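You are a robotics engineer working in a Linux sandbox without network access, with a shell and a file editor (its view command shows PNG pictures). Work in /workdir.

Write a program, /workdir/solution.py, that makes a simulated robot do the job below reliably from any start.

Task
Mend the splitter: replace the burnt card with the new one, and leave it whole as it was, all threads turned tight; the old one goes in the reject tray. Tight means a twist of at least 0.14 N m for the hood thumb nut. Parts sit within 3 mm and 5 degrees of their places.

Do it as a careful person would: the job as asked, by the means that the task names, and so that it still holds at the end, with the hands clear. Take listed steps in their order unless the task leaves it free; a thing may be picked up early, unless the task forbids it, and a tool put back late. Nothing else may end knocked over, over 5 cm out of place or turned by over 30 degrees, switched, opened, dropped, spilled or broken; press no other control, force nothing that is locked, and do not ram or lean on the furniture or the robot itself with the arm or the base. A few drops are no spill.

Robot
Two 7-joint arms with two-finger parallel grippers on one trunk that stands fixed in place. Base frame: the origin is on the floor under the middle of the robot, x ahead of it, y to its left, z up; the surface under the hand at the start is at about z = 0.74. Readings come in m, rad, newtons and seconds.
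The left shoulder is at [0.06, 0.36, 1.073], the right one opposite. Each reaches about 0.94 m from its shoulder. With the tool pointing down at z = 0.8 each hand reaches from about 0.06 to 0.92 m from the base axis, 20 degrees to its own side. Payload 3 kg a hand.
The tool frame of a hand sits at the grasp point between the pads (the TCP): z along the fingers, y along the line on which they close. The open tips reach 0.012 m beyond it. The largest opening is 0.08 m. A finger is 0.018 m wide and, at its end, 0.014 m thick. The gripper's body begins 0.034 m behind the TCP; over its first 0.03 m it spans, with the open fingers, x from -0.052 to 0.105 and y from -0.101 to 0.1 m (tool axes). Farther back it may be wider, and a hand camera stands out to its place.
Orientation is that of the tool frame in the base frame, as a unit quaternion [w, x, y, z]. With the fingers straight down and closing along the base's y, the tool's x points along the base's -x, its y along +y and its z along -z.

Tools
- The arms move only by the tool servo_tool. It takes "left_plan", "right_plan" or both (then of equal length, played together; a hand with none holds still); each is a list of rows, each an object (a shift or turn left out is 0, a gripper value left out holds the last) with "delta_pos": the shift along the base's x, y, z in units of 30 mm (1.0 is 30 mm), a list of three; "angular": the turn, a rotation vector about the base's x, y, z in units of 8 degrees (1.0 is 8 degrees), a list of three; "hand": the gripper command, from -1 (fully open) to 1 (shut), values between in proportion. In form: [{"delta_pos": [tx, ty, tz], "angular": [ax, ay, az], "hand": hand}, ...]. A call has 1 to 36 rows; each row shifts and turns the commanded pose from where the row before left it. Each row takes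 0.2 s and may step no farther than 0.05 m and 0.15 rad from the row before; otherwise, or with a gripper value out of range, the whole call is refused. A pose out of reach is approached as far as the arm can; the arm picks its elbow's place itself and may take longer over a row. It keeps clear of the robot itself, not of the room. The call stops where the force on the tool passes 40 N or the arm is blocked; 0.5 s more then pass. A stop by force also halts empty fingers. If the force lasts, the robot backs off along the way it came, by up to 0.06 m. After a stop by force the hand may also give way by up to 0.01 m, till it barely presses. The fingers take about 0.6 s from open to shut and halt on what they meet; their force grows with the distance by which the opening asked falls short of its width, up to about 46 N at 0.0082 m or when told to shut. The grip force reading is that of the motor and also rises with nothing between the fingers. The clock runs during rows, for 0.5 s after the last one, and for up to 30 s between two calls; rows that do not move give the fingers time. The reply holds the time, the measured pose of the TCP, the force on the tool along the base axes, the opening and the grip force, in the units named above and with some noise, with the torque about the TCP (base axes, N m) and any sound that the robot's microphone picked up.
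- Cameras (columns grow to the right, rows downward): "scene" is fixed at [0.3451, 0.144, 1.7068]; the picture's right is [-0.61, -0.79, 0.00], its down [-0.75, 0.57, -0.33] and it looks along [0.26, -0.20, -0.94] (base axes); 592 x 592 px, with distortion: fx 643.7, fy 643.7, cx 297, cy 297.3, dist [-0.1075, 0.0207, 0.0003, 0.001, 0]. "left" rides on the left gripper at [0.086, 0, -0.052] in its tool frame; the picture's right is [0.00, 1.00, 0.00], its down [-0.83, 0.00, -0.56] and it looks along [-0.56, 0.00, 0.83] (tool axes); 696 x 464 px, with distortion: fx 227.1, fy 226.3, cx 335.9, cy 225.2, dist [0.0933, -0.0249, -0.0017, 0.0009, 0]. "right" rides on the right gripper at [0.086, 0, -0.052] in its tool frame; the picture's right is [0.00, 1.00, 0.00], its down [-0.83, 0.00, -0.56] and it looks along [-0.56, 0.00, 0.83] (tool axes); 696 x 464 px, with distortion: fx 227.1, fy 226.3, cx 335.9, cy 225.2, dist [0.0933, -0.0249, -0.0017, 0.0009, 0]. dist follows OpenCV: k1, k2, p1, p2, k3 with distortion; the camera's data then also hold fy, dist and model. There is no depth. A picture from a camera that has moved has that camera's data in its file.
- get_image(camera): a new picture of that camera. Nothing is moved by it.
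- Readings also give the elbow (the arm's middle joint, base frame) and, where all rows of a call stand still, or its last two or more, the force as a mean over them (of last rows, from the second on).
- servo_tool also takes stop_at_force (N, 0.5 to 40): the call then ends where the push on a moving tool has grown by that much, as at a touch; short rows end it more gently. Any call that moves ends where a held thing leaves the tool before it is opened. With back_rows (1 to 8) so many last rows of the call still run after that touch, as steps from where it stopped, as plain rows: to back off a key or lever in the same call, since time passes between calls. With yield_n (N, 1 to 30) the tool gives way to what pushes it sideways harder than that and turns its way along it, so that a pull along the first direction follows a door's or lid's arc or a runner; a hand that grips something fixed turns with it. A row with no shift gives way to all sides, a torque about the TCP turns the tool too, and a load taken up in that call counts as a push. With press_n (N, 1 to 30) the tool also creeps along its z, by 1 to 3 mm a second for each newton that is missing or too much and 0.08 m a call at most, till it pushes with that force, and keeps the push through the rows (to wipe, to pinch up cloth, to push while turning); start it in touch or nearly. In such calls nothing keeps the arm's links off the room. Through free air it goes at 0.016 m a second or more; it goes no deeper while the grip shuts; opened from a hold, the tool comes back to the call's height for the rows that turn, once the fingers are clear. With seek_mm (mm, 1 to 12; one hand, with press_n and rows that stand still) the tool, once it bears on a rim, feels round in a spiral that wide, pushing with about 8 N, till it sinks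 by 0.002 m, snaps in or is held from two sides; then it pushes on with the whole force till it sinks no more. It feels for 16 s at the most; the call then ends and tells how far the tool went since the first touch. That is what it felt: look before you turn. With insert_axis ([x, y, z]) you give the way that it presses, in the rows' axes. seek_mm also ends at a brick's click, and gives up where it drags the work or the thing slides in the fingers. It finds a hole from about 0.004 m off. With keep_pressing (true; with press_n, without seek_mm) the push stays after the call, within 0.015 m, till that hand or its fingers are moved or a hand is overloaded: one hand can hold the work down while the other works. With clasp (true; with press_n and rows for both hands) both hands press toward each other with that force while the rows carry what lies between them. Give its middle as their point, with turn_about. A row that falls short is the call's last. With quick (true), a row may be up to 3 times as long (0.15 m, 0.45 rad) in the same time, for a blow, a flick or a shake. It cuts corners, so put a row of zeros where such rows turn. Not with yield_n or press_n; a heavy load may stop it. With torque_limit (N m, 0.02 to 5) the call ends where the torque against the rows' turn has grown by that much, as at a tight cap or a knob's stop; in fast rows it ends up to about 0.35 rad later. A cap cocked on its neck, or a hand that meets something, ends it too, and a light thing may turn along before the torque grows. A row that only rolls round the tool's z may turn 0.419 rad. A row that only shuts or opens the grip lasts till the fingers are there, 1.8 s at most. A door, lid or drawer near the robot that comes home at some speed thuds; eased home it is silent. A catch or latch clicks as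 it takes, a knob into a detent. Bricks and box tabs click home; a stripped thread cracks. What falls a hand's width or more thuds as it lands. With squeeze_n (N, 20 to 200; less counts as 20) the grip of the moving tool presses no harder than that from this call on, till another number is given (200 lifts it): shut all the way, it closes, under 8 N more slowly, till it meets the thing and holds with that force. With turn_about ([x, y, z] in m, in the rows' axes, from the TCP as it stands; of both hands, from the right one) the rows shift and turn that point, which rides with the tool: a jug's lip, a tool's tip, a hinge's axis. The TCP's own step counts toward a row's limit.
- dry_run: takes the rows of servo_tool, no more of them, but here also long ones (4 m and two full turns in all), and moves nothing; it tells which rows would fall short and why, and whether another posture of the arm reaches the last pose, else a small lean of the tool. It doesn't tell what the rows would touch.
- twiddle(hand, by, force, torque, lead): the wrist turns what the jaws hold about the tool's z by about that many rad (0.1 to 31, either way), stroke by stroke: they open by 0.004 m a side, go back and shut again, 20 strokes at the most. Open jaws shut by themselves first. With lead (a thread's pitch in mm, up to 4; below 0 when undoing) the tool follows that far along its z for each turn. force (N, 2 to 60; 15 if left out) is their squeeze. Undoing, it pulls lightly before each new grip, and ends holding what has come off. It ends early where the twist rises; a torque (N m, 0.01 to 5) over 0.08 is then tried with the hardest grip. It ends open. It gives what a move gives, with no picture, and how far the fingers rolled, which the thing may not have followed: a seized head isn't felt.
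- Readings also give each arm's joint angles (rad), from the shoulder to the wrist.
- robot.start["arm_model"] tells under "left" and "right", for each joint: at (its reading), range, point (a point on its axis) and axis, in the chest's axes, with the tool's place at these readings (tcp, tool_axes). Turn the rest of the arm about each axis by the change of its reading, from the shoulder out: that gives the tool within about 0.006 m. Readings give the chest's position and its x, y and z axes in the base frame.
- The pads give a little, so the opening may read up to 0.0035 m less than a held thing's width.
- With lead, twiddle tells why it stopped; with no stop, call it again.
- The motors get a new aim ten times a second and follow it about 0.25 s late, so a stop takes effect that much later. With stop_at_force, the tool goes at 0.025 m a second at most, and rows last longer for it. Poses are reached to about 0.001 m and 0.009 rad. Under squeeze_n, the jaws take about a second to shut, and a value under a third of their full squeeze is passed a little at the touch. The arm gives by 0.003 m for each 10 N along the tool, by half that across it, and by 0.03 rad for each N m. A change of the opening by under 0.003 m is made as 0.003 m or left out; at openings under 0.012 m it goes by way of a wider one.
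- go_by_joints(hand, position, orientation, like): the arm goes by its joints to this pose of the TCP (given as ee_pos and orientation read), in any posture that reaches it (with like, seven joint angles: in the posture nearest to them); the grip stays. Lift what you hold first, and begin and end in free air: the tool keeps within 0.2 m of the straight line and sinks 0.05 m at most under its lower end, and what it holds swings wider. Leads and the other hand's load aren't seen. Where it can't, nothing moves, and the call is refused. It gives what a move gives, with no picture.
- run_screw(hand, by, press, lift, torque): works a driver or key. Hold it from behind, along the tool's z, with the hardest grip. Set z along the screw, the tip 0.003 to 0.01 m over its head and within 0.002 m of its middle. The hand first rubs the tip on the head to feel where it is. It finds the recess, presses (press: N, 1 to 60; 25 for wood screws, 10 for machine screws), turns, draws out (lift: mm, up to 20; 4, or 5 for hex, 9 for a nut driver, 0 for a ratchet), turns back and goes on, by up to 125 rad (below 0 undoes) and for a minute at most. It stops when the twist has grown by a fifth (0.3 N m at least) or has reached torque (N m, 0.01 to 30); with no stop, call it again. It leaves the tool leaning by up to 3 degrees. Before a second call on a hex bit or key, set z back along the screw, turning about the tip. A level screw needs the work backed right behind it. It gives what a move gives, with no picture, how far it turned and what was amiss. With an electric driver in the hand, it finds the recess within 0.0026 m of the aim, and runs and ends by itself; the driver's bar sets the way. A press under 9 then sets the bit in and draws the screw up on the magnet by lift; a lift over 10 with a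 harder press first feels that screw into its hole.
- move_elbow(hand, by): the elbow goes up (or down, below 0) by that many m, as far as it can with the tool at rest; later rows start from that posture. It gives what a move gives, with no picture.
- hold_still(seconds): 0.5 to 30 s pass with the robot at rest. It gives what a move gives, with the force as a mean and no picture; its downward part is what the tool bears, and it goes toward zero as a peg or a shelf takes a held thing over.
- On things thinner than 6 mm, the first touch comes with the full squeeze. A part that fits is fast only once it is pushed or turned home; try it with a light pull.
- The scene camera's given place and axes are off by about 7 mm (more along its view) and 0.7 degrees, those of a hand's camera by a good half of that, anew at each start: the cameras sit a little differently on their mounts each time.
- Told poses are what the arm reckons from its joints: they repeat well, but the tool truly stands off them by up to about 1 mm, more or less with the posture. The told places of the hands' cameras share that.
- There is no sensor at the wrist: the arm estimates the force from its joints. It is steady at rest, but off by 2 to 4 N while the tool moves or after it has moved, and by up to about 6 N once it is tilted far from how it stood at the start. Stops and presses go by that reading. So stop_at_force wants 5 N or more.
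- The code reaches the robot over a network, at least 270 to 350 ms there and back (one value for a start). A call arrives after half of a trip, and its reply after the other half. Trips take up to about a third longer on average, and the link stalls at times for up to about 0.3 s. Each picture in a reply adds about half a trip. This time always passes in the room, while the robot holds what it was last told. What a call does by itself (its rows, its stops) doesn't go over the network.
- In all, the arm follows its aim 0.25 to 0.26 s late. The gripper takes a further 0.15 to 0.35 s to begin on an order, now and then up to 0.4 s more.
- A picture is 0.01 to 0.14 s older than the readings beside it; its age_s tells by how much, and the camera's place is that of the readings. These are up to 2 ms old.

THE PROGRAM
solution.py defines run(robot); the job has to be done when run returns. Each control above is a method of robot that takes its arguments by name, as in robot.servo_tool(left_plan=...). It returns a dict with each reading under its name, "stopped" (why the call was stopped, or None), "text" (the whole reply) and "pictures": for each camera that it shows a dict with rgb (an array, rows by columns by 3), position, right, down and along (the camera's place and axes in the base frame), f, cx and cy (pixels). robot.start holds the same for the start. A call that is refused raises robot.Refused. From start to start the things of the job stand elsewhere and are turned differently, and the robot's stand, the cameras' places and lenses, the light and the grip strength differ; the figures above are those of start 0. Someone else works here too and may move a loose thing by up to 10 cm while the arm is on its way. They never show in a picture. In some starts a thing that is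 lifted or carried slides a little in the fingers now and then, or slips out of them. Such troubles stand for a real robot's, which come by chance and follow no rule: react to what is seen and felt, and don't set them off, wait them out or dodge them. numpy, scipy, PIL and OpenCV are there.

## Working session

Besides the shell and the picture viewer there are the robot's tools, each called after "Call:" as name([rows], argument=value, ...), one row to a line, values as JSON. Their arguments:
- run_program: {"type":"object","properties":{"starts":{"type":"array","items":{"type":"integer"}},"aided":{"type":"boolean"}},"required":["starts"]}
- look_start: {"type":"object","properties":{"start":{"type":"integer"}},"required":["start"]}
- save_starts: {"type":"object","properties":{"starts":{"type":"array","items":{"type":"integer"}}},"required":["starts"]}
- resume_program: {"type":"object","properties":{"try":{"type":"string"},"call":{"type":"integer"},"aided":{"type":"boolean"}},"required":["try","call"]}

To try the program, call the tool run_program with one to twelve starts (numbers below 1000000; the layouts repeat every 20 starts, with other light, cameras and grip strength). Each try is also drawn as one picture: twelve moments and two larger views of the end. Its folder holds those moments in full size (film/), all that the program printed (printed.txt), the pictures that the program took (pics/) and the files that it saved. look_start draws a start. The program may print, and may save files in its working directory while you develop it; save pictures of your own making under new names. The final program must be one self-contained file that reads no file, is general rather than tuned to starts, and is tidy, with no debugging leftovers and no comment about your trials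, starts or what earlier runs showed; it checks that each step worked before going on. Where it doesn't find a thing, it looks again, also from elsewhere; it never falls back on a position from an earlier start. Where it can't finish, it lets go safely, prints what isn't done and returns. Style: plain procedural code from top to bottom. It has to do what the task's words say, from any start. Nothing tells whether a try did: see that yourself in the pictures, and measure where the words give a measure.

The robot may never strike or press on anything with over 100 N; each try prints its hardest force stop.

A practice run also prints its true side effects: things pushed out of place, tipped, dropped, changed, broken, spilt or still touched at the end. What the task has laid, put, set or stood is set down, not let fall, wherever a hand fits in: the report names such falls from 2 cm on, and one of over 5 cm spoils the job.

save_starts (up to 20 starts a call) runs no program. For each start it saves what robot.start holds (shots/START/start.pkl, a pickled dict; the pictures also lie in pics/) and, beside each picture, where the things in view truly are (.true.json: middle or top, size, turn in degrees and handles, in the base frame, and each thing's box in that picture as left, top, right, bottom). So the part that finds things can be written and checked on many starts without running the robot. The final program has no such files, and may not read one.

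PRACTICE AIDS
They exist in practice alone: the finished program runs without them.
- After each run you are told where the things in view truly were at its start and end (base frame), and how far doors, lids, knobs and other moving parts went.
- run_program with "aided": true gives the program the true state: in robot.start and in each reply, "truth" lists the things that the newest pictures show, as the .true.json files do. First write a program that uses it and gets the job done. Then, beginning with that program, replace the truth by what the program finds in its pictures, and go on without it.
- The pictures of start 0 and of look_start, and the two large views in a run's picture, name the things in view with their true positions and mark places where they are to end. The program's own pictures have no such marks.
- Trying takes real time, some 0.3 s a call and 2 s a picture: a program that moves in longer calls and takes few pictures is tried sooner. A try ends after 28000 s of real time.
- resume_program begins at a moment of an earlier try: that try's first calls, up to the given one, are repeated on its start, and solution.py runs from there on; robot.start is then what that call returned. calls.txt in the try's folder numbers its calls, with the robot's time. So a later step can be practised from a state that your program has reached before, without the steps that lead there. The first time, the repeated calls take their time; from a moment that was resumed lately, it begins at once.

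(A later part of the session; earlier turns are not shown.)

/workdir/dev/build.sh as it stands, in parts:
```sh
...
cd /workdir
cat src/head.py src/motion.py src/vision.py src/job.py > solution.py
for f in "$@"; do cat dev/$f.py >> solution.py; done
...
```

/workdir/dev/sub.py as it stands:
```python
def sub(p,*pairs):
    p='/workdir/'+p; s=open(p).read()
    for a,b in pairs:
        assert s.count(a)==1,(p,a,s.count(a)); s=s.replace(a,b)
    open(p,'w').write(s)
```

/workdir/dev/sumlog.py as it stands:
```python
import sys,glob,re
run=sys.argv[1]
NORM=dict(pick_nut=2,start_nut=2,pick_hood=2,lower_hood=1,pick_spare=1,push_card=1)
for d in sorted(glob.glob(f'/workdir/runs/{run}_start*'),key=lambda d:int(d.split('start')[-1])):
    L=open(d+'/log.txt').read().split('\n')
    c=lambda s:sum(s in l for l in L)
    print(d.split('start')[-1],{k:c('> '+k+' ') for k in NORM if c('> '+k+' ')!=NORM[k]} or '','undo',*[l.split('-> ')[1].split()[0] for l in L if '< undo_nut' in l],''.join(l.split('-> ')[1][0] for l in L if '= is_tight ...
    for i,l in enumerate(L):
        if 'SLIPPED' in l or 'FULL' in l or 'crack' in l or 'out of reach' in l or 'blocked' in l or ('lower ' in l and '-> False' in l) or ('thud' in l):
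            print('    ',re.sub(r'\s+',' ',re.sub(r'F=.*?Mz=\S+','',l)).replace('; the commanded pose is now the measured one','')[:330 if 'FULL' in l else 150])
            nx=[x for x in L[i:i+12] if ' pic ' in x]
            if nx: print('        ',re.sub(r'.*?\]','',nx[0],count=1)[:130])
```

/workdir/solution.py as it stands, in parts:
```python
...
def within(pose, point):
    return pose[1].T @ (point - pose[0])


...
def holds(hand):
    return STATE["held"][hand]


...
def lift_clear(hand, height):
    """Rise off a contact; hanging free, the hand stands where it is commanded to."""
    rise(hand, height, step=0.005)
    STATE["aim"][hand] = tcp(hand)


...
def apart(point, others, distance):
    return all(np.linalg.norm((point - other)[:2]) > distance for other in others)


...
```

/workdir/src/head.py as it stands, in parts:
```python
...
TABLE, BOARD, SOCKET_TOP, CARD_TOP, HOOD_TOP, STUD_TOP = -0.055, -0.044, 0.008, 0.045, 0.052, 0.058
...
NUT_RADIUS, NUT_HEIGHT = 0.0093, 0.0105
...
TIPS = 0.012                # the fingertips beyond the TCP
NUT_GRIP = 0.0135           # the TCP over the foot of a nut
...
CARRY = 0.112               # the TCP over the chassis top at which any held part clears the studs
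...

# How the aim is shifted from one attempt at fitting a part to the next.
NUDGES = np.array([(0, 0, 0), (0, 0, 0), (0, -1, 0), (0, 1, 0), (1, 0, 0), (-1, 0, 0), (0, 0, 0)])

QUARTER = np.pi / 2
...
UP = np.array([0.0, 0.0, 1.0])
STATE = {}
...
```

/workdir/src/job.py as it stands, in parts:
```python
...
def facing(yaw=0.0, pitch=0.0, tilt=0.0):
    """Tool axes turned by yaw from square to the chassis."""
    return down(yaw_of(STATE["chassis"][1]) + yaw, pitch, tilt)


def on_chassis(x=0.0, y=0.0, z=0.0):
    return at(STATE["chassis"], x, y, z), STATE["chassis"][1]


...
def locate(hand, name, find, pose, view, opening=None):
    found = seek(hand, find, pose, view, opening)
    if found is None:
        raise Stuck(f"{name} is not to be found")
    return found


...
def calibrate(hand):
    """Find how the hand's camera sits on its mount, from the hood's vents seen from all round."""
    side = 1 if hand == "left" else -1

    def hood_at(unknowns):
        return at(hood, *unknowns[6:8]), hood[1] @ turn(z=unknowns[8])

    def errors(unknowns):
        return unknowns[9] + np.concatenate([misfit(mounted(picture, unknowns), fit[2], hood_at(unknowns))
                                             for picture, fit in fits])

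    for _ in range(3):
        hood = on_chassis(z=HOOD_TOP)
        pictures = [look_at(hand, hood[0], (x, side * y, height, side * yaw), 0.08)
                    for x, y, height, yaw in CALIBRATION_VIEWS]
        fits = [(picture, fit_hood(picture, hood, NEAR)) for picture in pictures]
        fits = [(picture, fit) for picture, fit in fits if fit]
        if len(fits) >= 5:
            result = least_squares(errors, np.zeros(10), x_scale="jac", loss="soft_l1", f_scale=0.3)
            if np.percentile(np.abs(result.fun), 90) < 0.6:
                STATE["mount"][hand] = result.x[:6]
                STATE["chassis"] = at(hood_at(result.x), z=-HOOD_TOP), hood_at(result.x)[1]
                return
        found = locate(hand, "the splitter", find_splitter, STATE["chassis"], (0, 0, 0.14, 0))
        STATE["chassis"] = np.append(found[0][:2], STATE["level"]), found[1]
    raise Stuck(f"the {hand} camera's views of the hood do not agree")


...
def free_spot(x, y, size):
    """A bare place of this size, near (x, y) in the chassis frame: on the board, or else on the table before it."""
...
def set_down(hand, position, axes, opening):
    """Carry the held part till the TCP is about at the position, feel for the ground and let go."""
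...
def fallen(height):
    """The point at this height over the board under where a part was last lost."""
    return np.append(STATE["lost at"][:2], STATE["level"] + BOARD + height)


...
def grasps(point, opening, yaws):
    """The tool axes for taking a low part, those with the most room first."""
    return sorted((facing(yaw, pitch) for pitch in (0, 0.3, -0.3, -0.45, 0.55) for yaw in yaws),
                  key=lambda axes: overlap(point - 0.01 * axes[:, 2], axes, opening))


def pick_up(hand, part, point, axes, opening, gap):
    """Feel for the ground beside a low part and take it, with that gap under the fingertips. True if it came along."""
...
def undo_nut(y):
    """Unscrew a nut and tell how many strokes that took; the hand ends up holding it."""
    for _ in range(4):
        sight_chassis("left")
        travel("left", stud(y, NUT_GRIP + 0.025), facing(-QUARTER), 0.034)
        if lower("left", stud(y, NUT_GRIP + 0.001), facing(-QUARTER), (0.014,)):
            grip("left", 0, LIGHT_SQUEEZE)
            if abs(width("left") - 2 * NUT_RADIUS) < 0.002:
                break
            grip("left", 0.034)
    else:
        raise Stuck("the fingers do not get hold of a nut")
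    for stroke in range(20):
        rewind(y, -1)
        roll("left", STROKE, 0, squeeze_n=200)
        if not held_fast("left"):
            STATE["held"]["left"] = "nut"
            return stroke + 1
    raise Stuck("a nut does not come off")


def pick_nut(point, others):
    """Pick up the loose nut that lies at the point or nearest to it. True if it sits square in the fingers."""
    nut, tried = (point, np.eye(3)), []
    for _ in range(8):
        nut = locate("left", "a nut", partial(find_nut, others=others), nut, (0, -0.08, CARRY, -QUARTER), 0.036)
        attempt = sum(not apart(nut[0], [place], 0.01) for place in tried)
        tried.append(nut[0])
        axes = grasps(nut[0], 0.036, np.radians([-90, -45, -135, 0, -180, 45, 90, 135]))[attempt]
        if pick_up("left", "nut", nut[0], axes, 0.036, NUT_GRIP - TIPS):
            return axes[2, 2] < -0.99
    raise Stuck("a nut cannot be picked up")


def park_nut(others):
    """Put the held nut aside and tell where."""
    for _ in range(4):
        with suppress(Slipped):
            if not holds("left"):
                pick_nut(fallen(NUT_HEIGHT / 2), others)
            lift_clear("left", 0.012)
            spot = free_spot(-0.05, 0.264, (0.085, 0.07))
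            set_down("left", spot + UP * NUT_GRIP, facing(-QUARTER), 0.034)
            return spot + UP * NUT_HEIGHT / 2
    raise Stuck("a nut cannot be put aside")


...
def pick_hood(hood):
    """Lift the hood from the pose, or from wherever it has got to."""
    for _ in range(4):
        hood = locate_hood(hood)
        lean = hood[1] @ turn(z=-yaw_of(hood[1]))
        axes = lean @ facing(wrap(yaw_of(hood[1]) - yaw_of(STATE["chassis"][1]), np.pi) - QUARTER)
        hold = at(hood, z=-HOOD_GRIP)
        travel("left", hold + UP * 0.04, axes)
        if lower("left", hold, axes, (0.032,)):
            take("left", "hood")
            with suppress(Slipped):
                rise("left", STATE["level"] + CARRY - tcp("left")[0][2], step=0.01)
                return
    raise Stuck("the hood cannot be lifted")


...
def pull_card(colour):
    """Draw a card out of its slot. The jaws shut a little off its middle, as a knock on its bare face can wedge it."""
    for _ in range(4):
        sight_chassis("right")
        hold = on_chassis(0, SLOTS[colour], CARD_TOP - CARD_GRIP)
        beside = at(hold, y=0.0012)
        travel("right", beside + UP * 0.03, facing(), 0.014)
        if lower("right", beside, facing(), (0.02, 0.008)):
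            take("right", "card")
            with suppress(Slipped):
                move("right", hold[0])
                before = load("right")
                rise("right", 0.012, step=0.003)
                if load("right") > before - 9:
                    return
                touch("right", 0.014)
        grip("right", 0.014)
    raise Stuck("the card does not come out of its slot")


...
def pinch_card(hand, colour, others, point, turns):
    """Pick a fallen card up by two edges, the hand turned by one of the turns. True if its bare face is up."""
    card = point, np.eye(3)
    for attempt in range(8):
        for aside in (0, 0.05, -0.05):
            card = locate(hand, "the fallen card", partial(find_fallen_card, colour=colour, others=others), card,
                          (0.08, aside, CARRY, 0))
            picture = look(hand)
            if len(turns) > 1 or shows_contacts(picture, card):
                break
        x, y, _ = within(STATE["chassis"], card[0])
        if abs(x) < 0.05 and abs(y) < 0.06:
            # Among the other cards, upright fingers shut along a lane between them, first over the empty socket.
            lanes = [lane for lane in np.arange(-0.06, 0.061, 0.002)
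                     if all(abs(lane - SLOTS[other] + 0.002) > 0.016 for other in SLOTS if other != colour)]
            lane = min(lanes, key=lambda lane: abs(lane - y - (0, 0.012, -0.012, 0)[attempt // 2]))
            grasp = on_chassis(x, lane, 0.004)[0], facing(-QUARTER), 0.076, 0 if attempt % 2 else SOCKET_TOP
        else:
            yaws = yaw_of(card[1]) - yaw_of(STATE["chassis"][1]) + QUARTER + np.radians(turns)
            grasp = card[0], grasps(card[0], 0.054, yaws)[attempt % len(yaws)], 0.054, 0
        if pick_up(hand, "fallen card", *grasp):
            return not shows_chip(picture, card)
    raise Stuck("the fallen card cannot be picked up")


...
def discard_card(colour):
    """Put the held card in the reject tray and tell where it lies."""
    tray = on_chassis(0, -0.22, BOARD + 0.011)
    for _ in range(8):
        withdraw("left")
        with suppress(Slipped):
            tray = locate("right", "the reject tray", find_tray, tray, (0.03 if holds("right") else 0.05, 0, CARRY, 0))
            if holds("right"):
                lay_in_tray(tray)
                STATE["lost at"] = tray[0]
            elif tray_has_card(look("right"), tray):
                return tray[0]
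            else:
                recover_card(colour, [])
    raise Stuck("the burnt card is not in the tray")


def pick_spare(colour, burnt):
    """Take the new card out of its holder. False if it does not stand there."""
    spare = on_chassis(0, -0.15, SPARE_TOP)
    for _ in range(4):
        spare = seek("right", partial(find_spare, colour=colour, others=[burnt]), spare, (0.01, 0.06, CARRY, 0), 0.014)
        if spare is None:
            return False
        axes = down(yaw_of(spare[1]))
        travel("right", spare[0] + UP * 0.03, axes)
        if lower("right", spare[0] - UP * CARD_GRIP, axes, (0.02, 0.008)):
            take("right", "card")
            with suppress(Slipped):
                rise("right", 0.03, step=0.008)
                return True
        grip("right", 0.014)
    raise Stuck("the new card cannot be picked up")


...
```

View /workdir/tmp/a303.png

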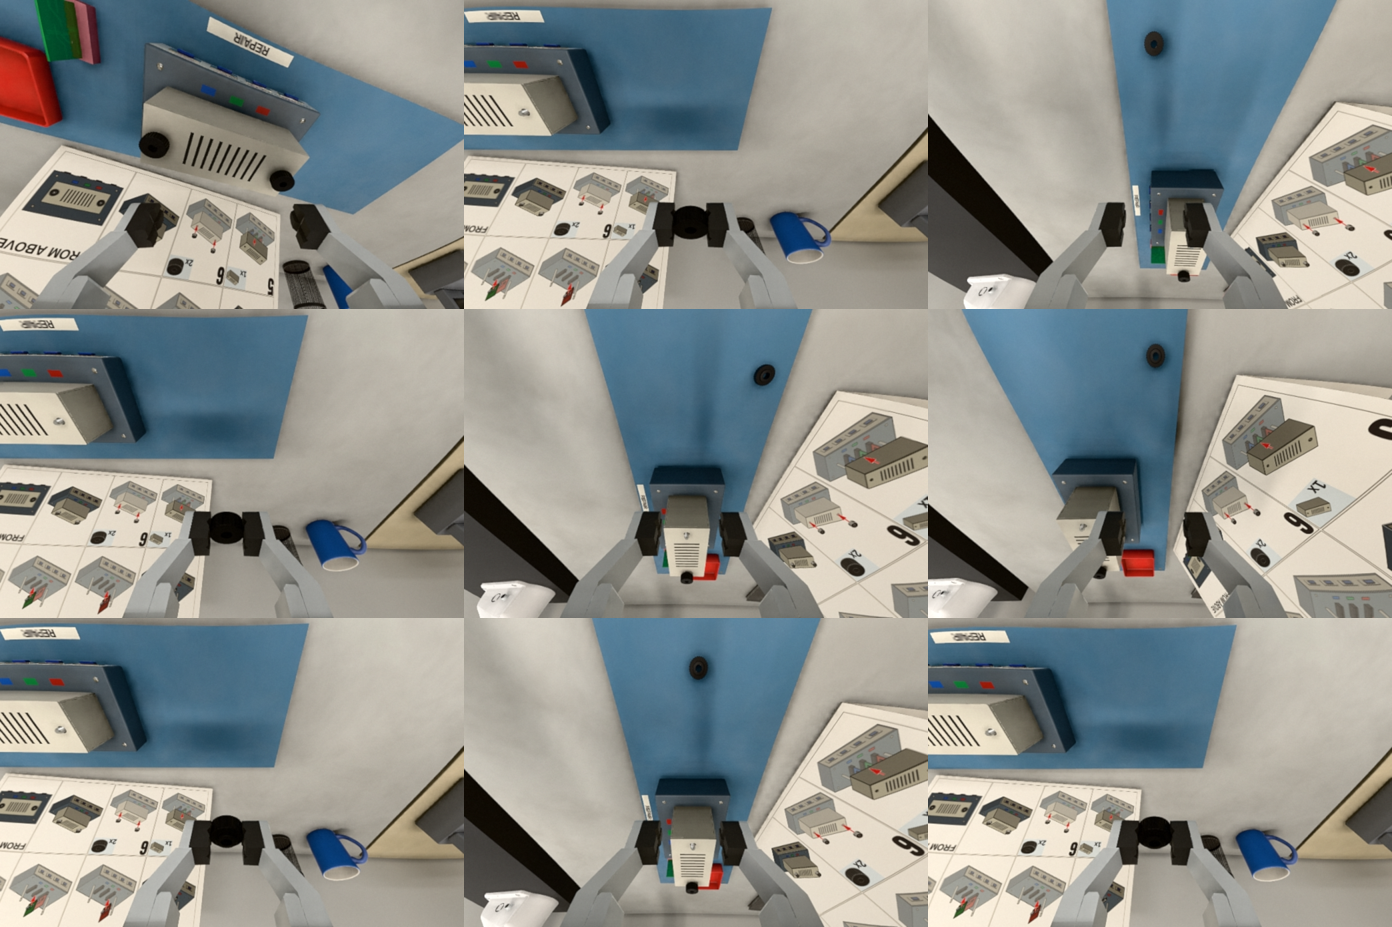

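```bash
cd /workdir && python - <<'E'
import sys,re; sys.path.insert(0,'dev')
from sub import sub
sub('src/head.py',
('''# How the aim is shifted from one attempt at fitting a part to the next.
NUDGES = np.array([(0, 0, 0), (0, 0, 0), (0, -1, 0), (0, 1, 0), (1, 0, 0), (-1, 0, 0), (0, 0, 0)])
''','''# How often a step is attempted, and how the aim is shifted from one attempt at fitting a part to the next.
ATTEMPTS = 8
NUDGES = np.array([(0, 0, 0), (0, 0, 0), (0, -1, 0), (0, 1, 0), (0, 0, 0), (1, 0, 0), (-1, 0, 0)] * 2)
'''))
sub('src/job.py',
('''def pick_nut(point, others):''','''def locate_nut(point, others):
    """Where the loose nut lies that is at the point or nearest to it."""
    find = partial(find_nut, others=others)
    return locate("left", "a nut", find, (point, np.eye(3)), (0, -0.08, CARRY, -QUARTER), 0.036)[0]


def pick_nut(nut, others):'''),
('''    """Pick up the loose nut that lies at the point or nearest to it. True if it sits square in the fingers."""
    nut, tried = (point, np.eye(3)), []
    for _ in range(8):
        nut = locate("left", "a nut", partial(find_nut, others=others), nut, (0, -0.08, CARRY, -QUARTER), 0.036)
        attempt = sum(not apart(nut[0], [place], 0.01) for place in tried)
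        tried.append(nut[0])
        axes = grasps(nut[0], 0.036, np.radians([-90, -45, -135, 0, -180, 45, 90, 135]))[attempt]
        if pick_up("left", "nut", nut[0], axes, 0.036, NUT_GRIP - TIPS):
''','''    """Pick up a loose nut, with another grasp each time that it stays put. True if it sits square in the fingers."""
    tried = []
    for _ in range(ATTEMPTS):
        nut = locate_nut(nut, others)
        attempt = sum(not apart(nut, [place], 0.01) for place in tried)
        tried.append(nut)
        axes = grasps(nut, 0.036, np.radians([-90, -45, -135, 0, -180, 45, 90, 135]))[attempt]
        if pick_up("left", "nut", nut, axes, 0.036, NUT_GRIP - TIPS):
'''),
('''    """Put the held nut aside and tell where."""
    for _ in range(4):
        with suppress(Slipped):
            if not holds("left"):
                pick_nut(fallen(NUT_HEIGHT / 2), others)
            lift_clear("left", 0.012)
            spot = free_spot(-0.05, 0.264, (0.085, 0.07))
            set_down("left", spot + UP * NUT_GRIP, facing(-QUARTER), 0.034)
            return spot + UP * NUT_HEIGHT / 2
''','''    """Put the held nut aside and tell where. If it slips and lands clear of the chassis, it can wait there."""
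    for _ in range(ATTEMPTS):
        with suppress(Slipped):
            lift_clear("left", 0.012)
            spot = free_spot(-0.05, 0.264, (0.085, 0.07))
            set_down("left", spot + UP * NUT_GRIP, facing(-QUARTER), 0.034)
            return spot + UP * NUT_HEIGHT / 2
        nut = locate_nut(fallen(NUT_HEIGHT / 2), others)
        if within(STATE["chassis"], nut)[1] > 0.14:
            return nut
        pick_nut(nut, others)
'''),
('''    """Lift the hood from the pose, or from wherever it has got to."""
    for _ in range(4):''','''    """Lift the hood from the pose, or from wherever it has got to."""
    for _ in range(ATTEMPTS):'''),
('''    hood = on_chassis(z=HOOD_TOP)
    for _ in range(4):''','''    hood = on_chassis(z=HOOD_TOP)
    for _ in range(ATTEMPTS):'''),
('''can wedge it."""
    for _ in range(4):''','''can wedge it."""
    for _ in range(ATTEMPTS):'''),
('''    for attempt in range(8):
        for aside''','''    for attempt in range(ATTEMPTS):
        for aside'''),
('(0, 0.012, -0.012, 0)[attempt // 2]','(0, 0.012, -0.012)[attempt // 2 % 3]'),
('''BOARD + 0.011)
    for _ in range(8):''','''BOARD + 0.011)
    for _ in range(2 * ATTEMPTS):'''),
('''SPARE_TOP)
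    for _ in range(4):''','''SPARE_TOP)
    for _ in range(ATTEMPTS):'''),
('''the hand ends up holding it."""
    for _ in range(4):''','''the hand ends up holding it."""
    for _ in range(ATTEMPTS):'''))
E
grep -n "range([0-9]" src/job.py; dev/build.sh hook; awk 'length>120{print NR": "$0}' solution.py | head -3 | cut -c1-60
```

```text
38:    for _ in range(5):
62:    for _ in range(3):
85:    for _ in range(3):
106:    rows = np.arange(0.13 + size[1] / 2, 0.32, 0.01)
191:    for stroke in range(20):
278:    for _ in range(2):
312:    for stroke in range(1, strokes + 8):
493:    for _ in range(2 * ATTEMPTS):
1312 solution.py
1238: def _extra(r,n=160): return [l[:n] for l in r['text'].
1250:     r=STATE['reading']; return f"{h[0]} p={_fmt(tcp(h)
1258:         s.calls+=1; r=s.r.go_by_joints(**k); STATE['re
```

Call:
run_program(starts=[303,212,252,246,312,314,267,235], aided=true)

```text
start 303: the program ran to its end; ended at 915 s after 470 calls; force stops 0; side effects: none; picture: runs/066_start303/film.png
truly, at the start (base frame, m): card hood middle [0.615, 0.12, 0.821], turned -90.0 degrees; card middle [0.58, -0.043, 0.777], turned -90.0 degrees; hood thumb nut middle [0.615, 0.176, 0.852], turned -90.0 degrees; hood thumb nut middle [0.615, 0.064, 0.852], turned -90.0 degrees; reject tray top [0.655, -0.135, 0.755], turned -90.0 degrees; splitter chassis middle [0.613, 0.12, 0.802], turned -90.0 degrees; repair board middle [0.625, 0.12, 0.751], turned -90.0 degrees; reject tray middle [0.655, -0.135, 0.762], turned -90.0 degrees; splitter leaflet middle [0.867, 0.101, 0.873], turned -96.0 degrees
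truly, at the end (base frame, m): card hood middle [0.614, 0.123, 0.821], turned -90.0 degrees; hood thumb nut middle [0.614, 0.178, 0.852], turned -27.0 degrees; hood thumb nut middle [0.613, 0.066, 0.852], turned -7.0 degrees; burnt card middle [0.659, -0.134, 0.759], turned -178.0 degrees; reject tray top [0.655, -0.134, 0.755], turned -90.0 degrees; reject tray middle [0.655, -0.134, 0.762], turned -90.0 degrees; splitter chassis middle [0.612, 0.122, 0.802], turned -90.0 degrees; repair board middle [0.624, 0.121, 0.751], turned -90.0 degrees
The splitter is mended.

start 212: the program ran to its end; ended at 926 s after 478 calls; force stops 0; side effects: none; picture: runs/066_start212/film.png
truly, at the start (base frame, m): card hood middle [0.715, 0.07, 0.821], turned -90.0 degrees; card middle [0.68, -0.093, 0.777], turned -90.0 degrees; hood thumb nut middle [0.715, 0.126, 0.852], turned -90.0 degrees; hood thumb nut middle [0.715, 0.014, 0.852], turned -90.0 degrees; reject tray top [0.755, -0.185, 0.755], turned -90.0 degrees; reject tray middle [0.755, -0.185, 0.762], turned -90.0 degrees; splitter chassis middle [0.713, 0.07, 0.802], turned -90.0 degrees; repair board middle [0.725, 0.07, 0.751], turned -90.0 degrees
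truly, at the end (base frame, m): card hood middle [0.717, 0.07, 0.821], turned -90.0 degrees; hood thumb nut middle [0.716, 0.126, 0.852], turned -14.0 degrees; hood thumb nut middle [0.716, 0.014, 0.852], turned 20.0 degrees; burnt card middle [0.761, -0.185, 0.759], turned -179.0 degrees; reject tray top [0.756, -0.185, 0.755], turned -90.0 degrees; reject tray middle [0.756, -0.185, 0.762], turned -90.0 degrees
The splitter is mended.

start 252: the program ran to its end; ended at 899 s after 458 calls; force stops 0; side effects: none; picture: runs/066_start252/film.png
truly, at the start (base frame, m): card hood middle [0.715, 0.07, 0.821], turned -90.0 degrees; card middle [0.68, -0.093, 0.777], turned -90.0 degrees; hood thumb nut middle [0.715, 0.126, 0.852], turned -90.0 degrees; hood thumb nut middle [0.715, 0.014, 0.852], turned -90.0 degrees; reject tray top [0.755, -0.185, 0.755], turned -90.0 degrees; reject tray middle [0.755, -0.185, 0.762], turned -90.0 degrees; splitter chassis middle [0.713, 0.07, 0.802], turned -90.0 degrees
truly, at the end (base frame, m): card hood middle [0.716, 0.07, 0.821], turned -90.0 degrees; hood thumb nut middle [0.716, 0.126, 0.852], turned -32.0 degrees; hood thumb nut middle [0.716, 0.014, 0.852], turned -7.0 degrees; burnt card middle [0.763, -0.185, 0.759], turned -180.0 degrees; reject tray top [0.756, -0.185, 0.755], turned -90.0 degrees; reject tray middle [0.756, -0.185, 0.762], turned -90.0 degrees
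The splitter is mended.

start 246: the program ran to its end; ended at 899 s after 458 calls; force stops 0; side effects: none; picture: runs/066_start246/film.png
truly, at the start (base frame, m): card hood middle [0.665, 0.12, 0.821], turned -90.0 degrees; card middle [0.63, -0.043, 0.777], turned -90.0 degrees; hood thumb nut middle [0.665, 0.176, 0.852], turned -90.0 degrees; hood thumb nut middle [0.665, 0.064, 0.852], turned -90.0 degrees; reject tray top [0.626, -0.135, 0.755], turned 177.0 degrees; reject tray middle [0.626, -0.135, 0.762], turned 177.0 degrees; splitter chassis middle [0.663, 0.12, 0.802], turned -90.0 degrees; repair board middle [0.675, 0.12, 0.751], turned -90.0 degrees
truly, at the end (base frame, m): card hood middle [0.666, 0.122, 0.821], turned -90.0 degrees; hood thumb nut middle [0.666, 0.177, 0.852], turned -16.0 degrees; hood thumb nut middle [0.666, 0.065, 0.852], turned -6.0 degrees; burnt card middle [0.633, -0.136, 0.759], turned -179.0 degrees; reject tray top [0.627, -0.134, 0.755], turned 177.0 degrees; reject tray middle [0.627, -0.134, 0.762], turned 177.0 degrees; splitter chassis middle [0.664, 0.121, 0.802], turned -90.0 degrees
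The splitter is mended.

start 312: the program ran to its end; ended at 939 s after 485 calls; force stops 0; side effects: none; picture: runs/066_start312/film.png
truly, at the start (base frame, m): card hood middle [0.715, 0.07, 0.821], turned -90.0 degrees; card middle [0.68, -0.093, 0.777], turned -90.0 degrees; hood thumb nut middle [0.715, 0.126, 0.852], turned -90.0 degrees; hood thumb nut middle [0.715, 0.014, 0.852], turned -90.0 degrees; reject tray top [0.755, -0.185, 0.755], turned -90.0 degrees; reject tray middle [0.755, -0.185, 0.762], turned -90.0 degrees; splitter chassis middle [0.713, 0.07, 0.802], turned -90.0 degrees; repair board middle [0.725, 0.07, 0.751], turned -90.0 degrees; splitter leaflet middle [0.964, 0.085, 0.873], turned -88.0 degrees
truly, at the end (base frame, m): card hood middle [0.716, 0.071, 0.821], turned -90.0 degrees; hood thumb nut middle [0.716, 0.127, 0.852], turned -10.0 degrees; hood thumb nut middle [0.715, 0.015, 0.852], turned 9.0 degrees; burnt card middle [0.76, -0.186, 0.759], turned -179.0 degrees; reject tray top [0.756, -0.184, 0.755], turned -90.0 degrees; reject tray middle [0.756, -0.184, 0.762], turned -90.0 degrees
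The splitter is mended.

start 314: the program ran to its end; ended at 899 s after 458 calls; force stops 0; side effects: none; picture: runs/066_start314/film.png
truly, at the start (base frame, m): card hood middle [0.665, 0.07, 0.821], turned -90.0 degrees; card middle [0.63, -0.093, 0.777], turned -90.0 degrees; hood thumb nut middle [0.665, 0.126, 0.852], turned -90.0 degrees; hood thumb nut middle [0.665, 0.014, 0.852], turned -90.0 degrees; reject tray top [0.683, -0.168, 0.755], turned 16.0 degrees; splitter chassis middle [0.663, 0.07, 0.802], turned -90.0 degrees; reject tray middle [0.683, -0.168, 0.762], turned 16.0 degrees; repair board middle [0.675, 0.07, 0.751], turned -90.0 degrees
truly, at the end (base frame, m): card hood middle [0.665, 0.069, 0.821], turned -90.0 degrees; hood thumb nut middle [0.665, 0.126, 0.852], turned -10.0 degrees; hood thumb nut middle [0.665, 0.014, 0.852], turned -12.0 degrees; burnt card middle [0.688, -0.167, 0.759], turned -178.0 degrees; reject tray top [0.683, -0.168, 0.755], turned 16.0 degrees; reject tray middle [0.683, -0.168, 0.762], turned 16.0 degrees
The splitter is mended.

start 267: the program ran to its end; ended at 923 s after 459 calls; force stops 0; side effects: none; picture: runs/066_start267/film.png
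truly, at the start (base frame, m): card hood middle [0.665, 0.12, 0.821], turned -90.0 degrees; card middle [0.63, -0.043, 0.777], turned -90.0 degrees; hood thumb nut middle [0.665, 0.176, 0.852], turned -90.0 degrees; hood thumb nut middle [0.665, 0.064, 0.852], turned -90.0 degrees; reject tray top [0.705, -0.135, 0.755], turned -90.0 degrees; splitter chassis middle [0.663, 0.12, 0.802], turned -90.0 degrees; reject tray middle [0.705, -0.135, 0.762], turned -90.0 degrees; repair board middle [0.675, 0.12, 0.751], turned -90.0 degrees
truly, at the end (base frame, m): card hood middle [0.666, 0.12, 0.821], turned -90.0 degrees; hood thumb nut middle [0.666, 0.176, 0.852], turned -20.0 degrees; hood thumb nut middle [0.666, 0.064, 0.852], turned -15.0 degrees; burnt card middle [0.712, -0.137, 0.759], turned -179.0 degrees; reject tray top [0.706, -0.135, 0.755], turned -90.0 degrees; reject tray middle [0.706, -0.135, 0.762], turned -90.0 degrees; splitter chassis middle [0.664, 0.12, 0.802], turned -90.0 degrees
The splitter is mended.

start 235: the program ran to its end; ended at 906 s after 471 calls; force stops 0; side effects: none; picture: runs/066_start235/film.png
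truly, at the start (base frame, m): card hood middle [0.615, 0.12, 0.821], turned -90.0 degrees; card middle [0.58, -0.043, 0.777], turned -90.0 degrees; hood thumb nut middle [0.615, 0.176, 0.852], turned -90.0 degrees; hood thumb nut middle [0.615, 0.064, 0.852], turned -90.0 degrees; reject tray top [0.538, -0.127, 0.755], turned 81.0 degrees; reject tray middle [0.538, -0.127, 0.762], turned 81.0 degrees; splitter chassis middle [0.613, 0.12, 0.802], turned -90.0 degrees; repair board middle [0.625, 0.12, 0.751], turned -90.0 degrees; splitter leaflet middle [0.866, 0.118, 0.873], turned -91.0 degrees
truly, at the end (base frame, m): card hood middle [0.615, 0.12, 0.821], turned -90.0 degrees; hood thumb nut middle [0.614, 0.176, 0.852], turned -12.0 degrees; hood thumb nut middle [0.614, 0.064, 0.852], turned -2.0 degrees; burnt card middle [0.544, -0.128, 0.759], turned 179.0 degrees; reject tray top [0.538, -0.127, 0.755], turned 81.0 degrees; reject tray middle [0.538, -0.127, 0.762], turned 81.0 degrees; splitter chassis middle [0.612, 0.12, 0.802], turned -90.0 degrees; repair board middle [0.625, 0.12, 0.751], turned -90.0 degrees
The splitter is mended.
```

```bash
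cd /workdir && python dev/sumlog.py 066 | cut -c1-200 | head -120
```

```text
212 {'pick_nut': 3, 'start_nut': 3} undo 9 9 TT 03 04
      765.1 SLIPPED l p=[684.3 207.2 907.4]r[ 0.1 0.5 -49.9] w=0.0 g=33.8 ['heard: thud', 'stopped in row 6 (left hand): the held thing left the tool'] cal
          nut[679, 230, 756]y131t0
235 {'pick_hood': 3} undo 9 9 TT 05 04
      385.1 SLIPPED l p=[634. 354.4 815.4]r[ -0.4 -0. -90.1] w=0.0032 g=0.0 ['stopped in row 5 (left hand): the held thing left the tool'] call 197
          hood[632, 355, 777]y-90t0 card[615, 147, 819]y-90t0 card[615, 87, 819]y-90t0 BURNT[615, 117, 819]y-90t0 pot[1020, 510, 789]y90t0
246  undo 9 9 TT 04 06
252  undo 9 9 TT 05 06
267  undo 9 9 TT 05 05
303  undo 9 9 FTT 06 09 seek_mm:1
312 {'pick_nut': 3} undo 9 9 TT 04 04
      354.0 SLIPPED l p=[674. 287.5 913.8]r[ -0.1 0.1 -80. ] w=0.0 g=32.0 ['heard: thud', 'stopped in row 11 (left hand): the held thing left the tool'] ca
          nut[726, 189, 756]y113t0
314  undo 9 9 TT 04 03
```

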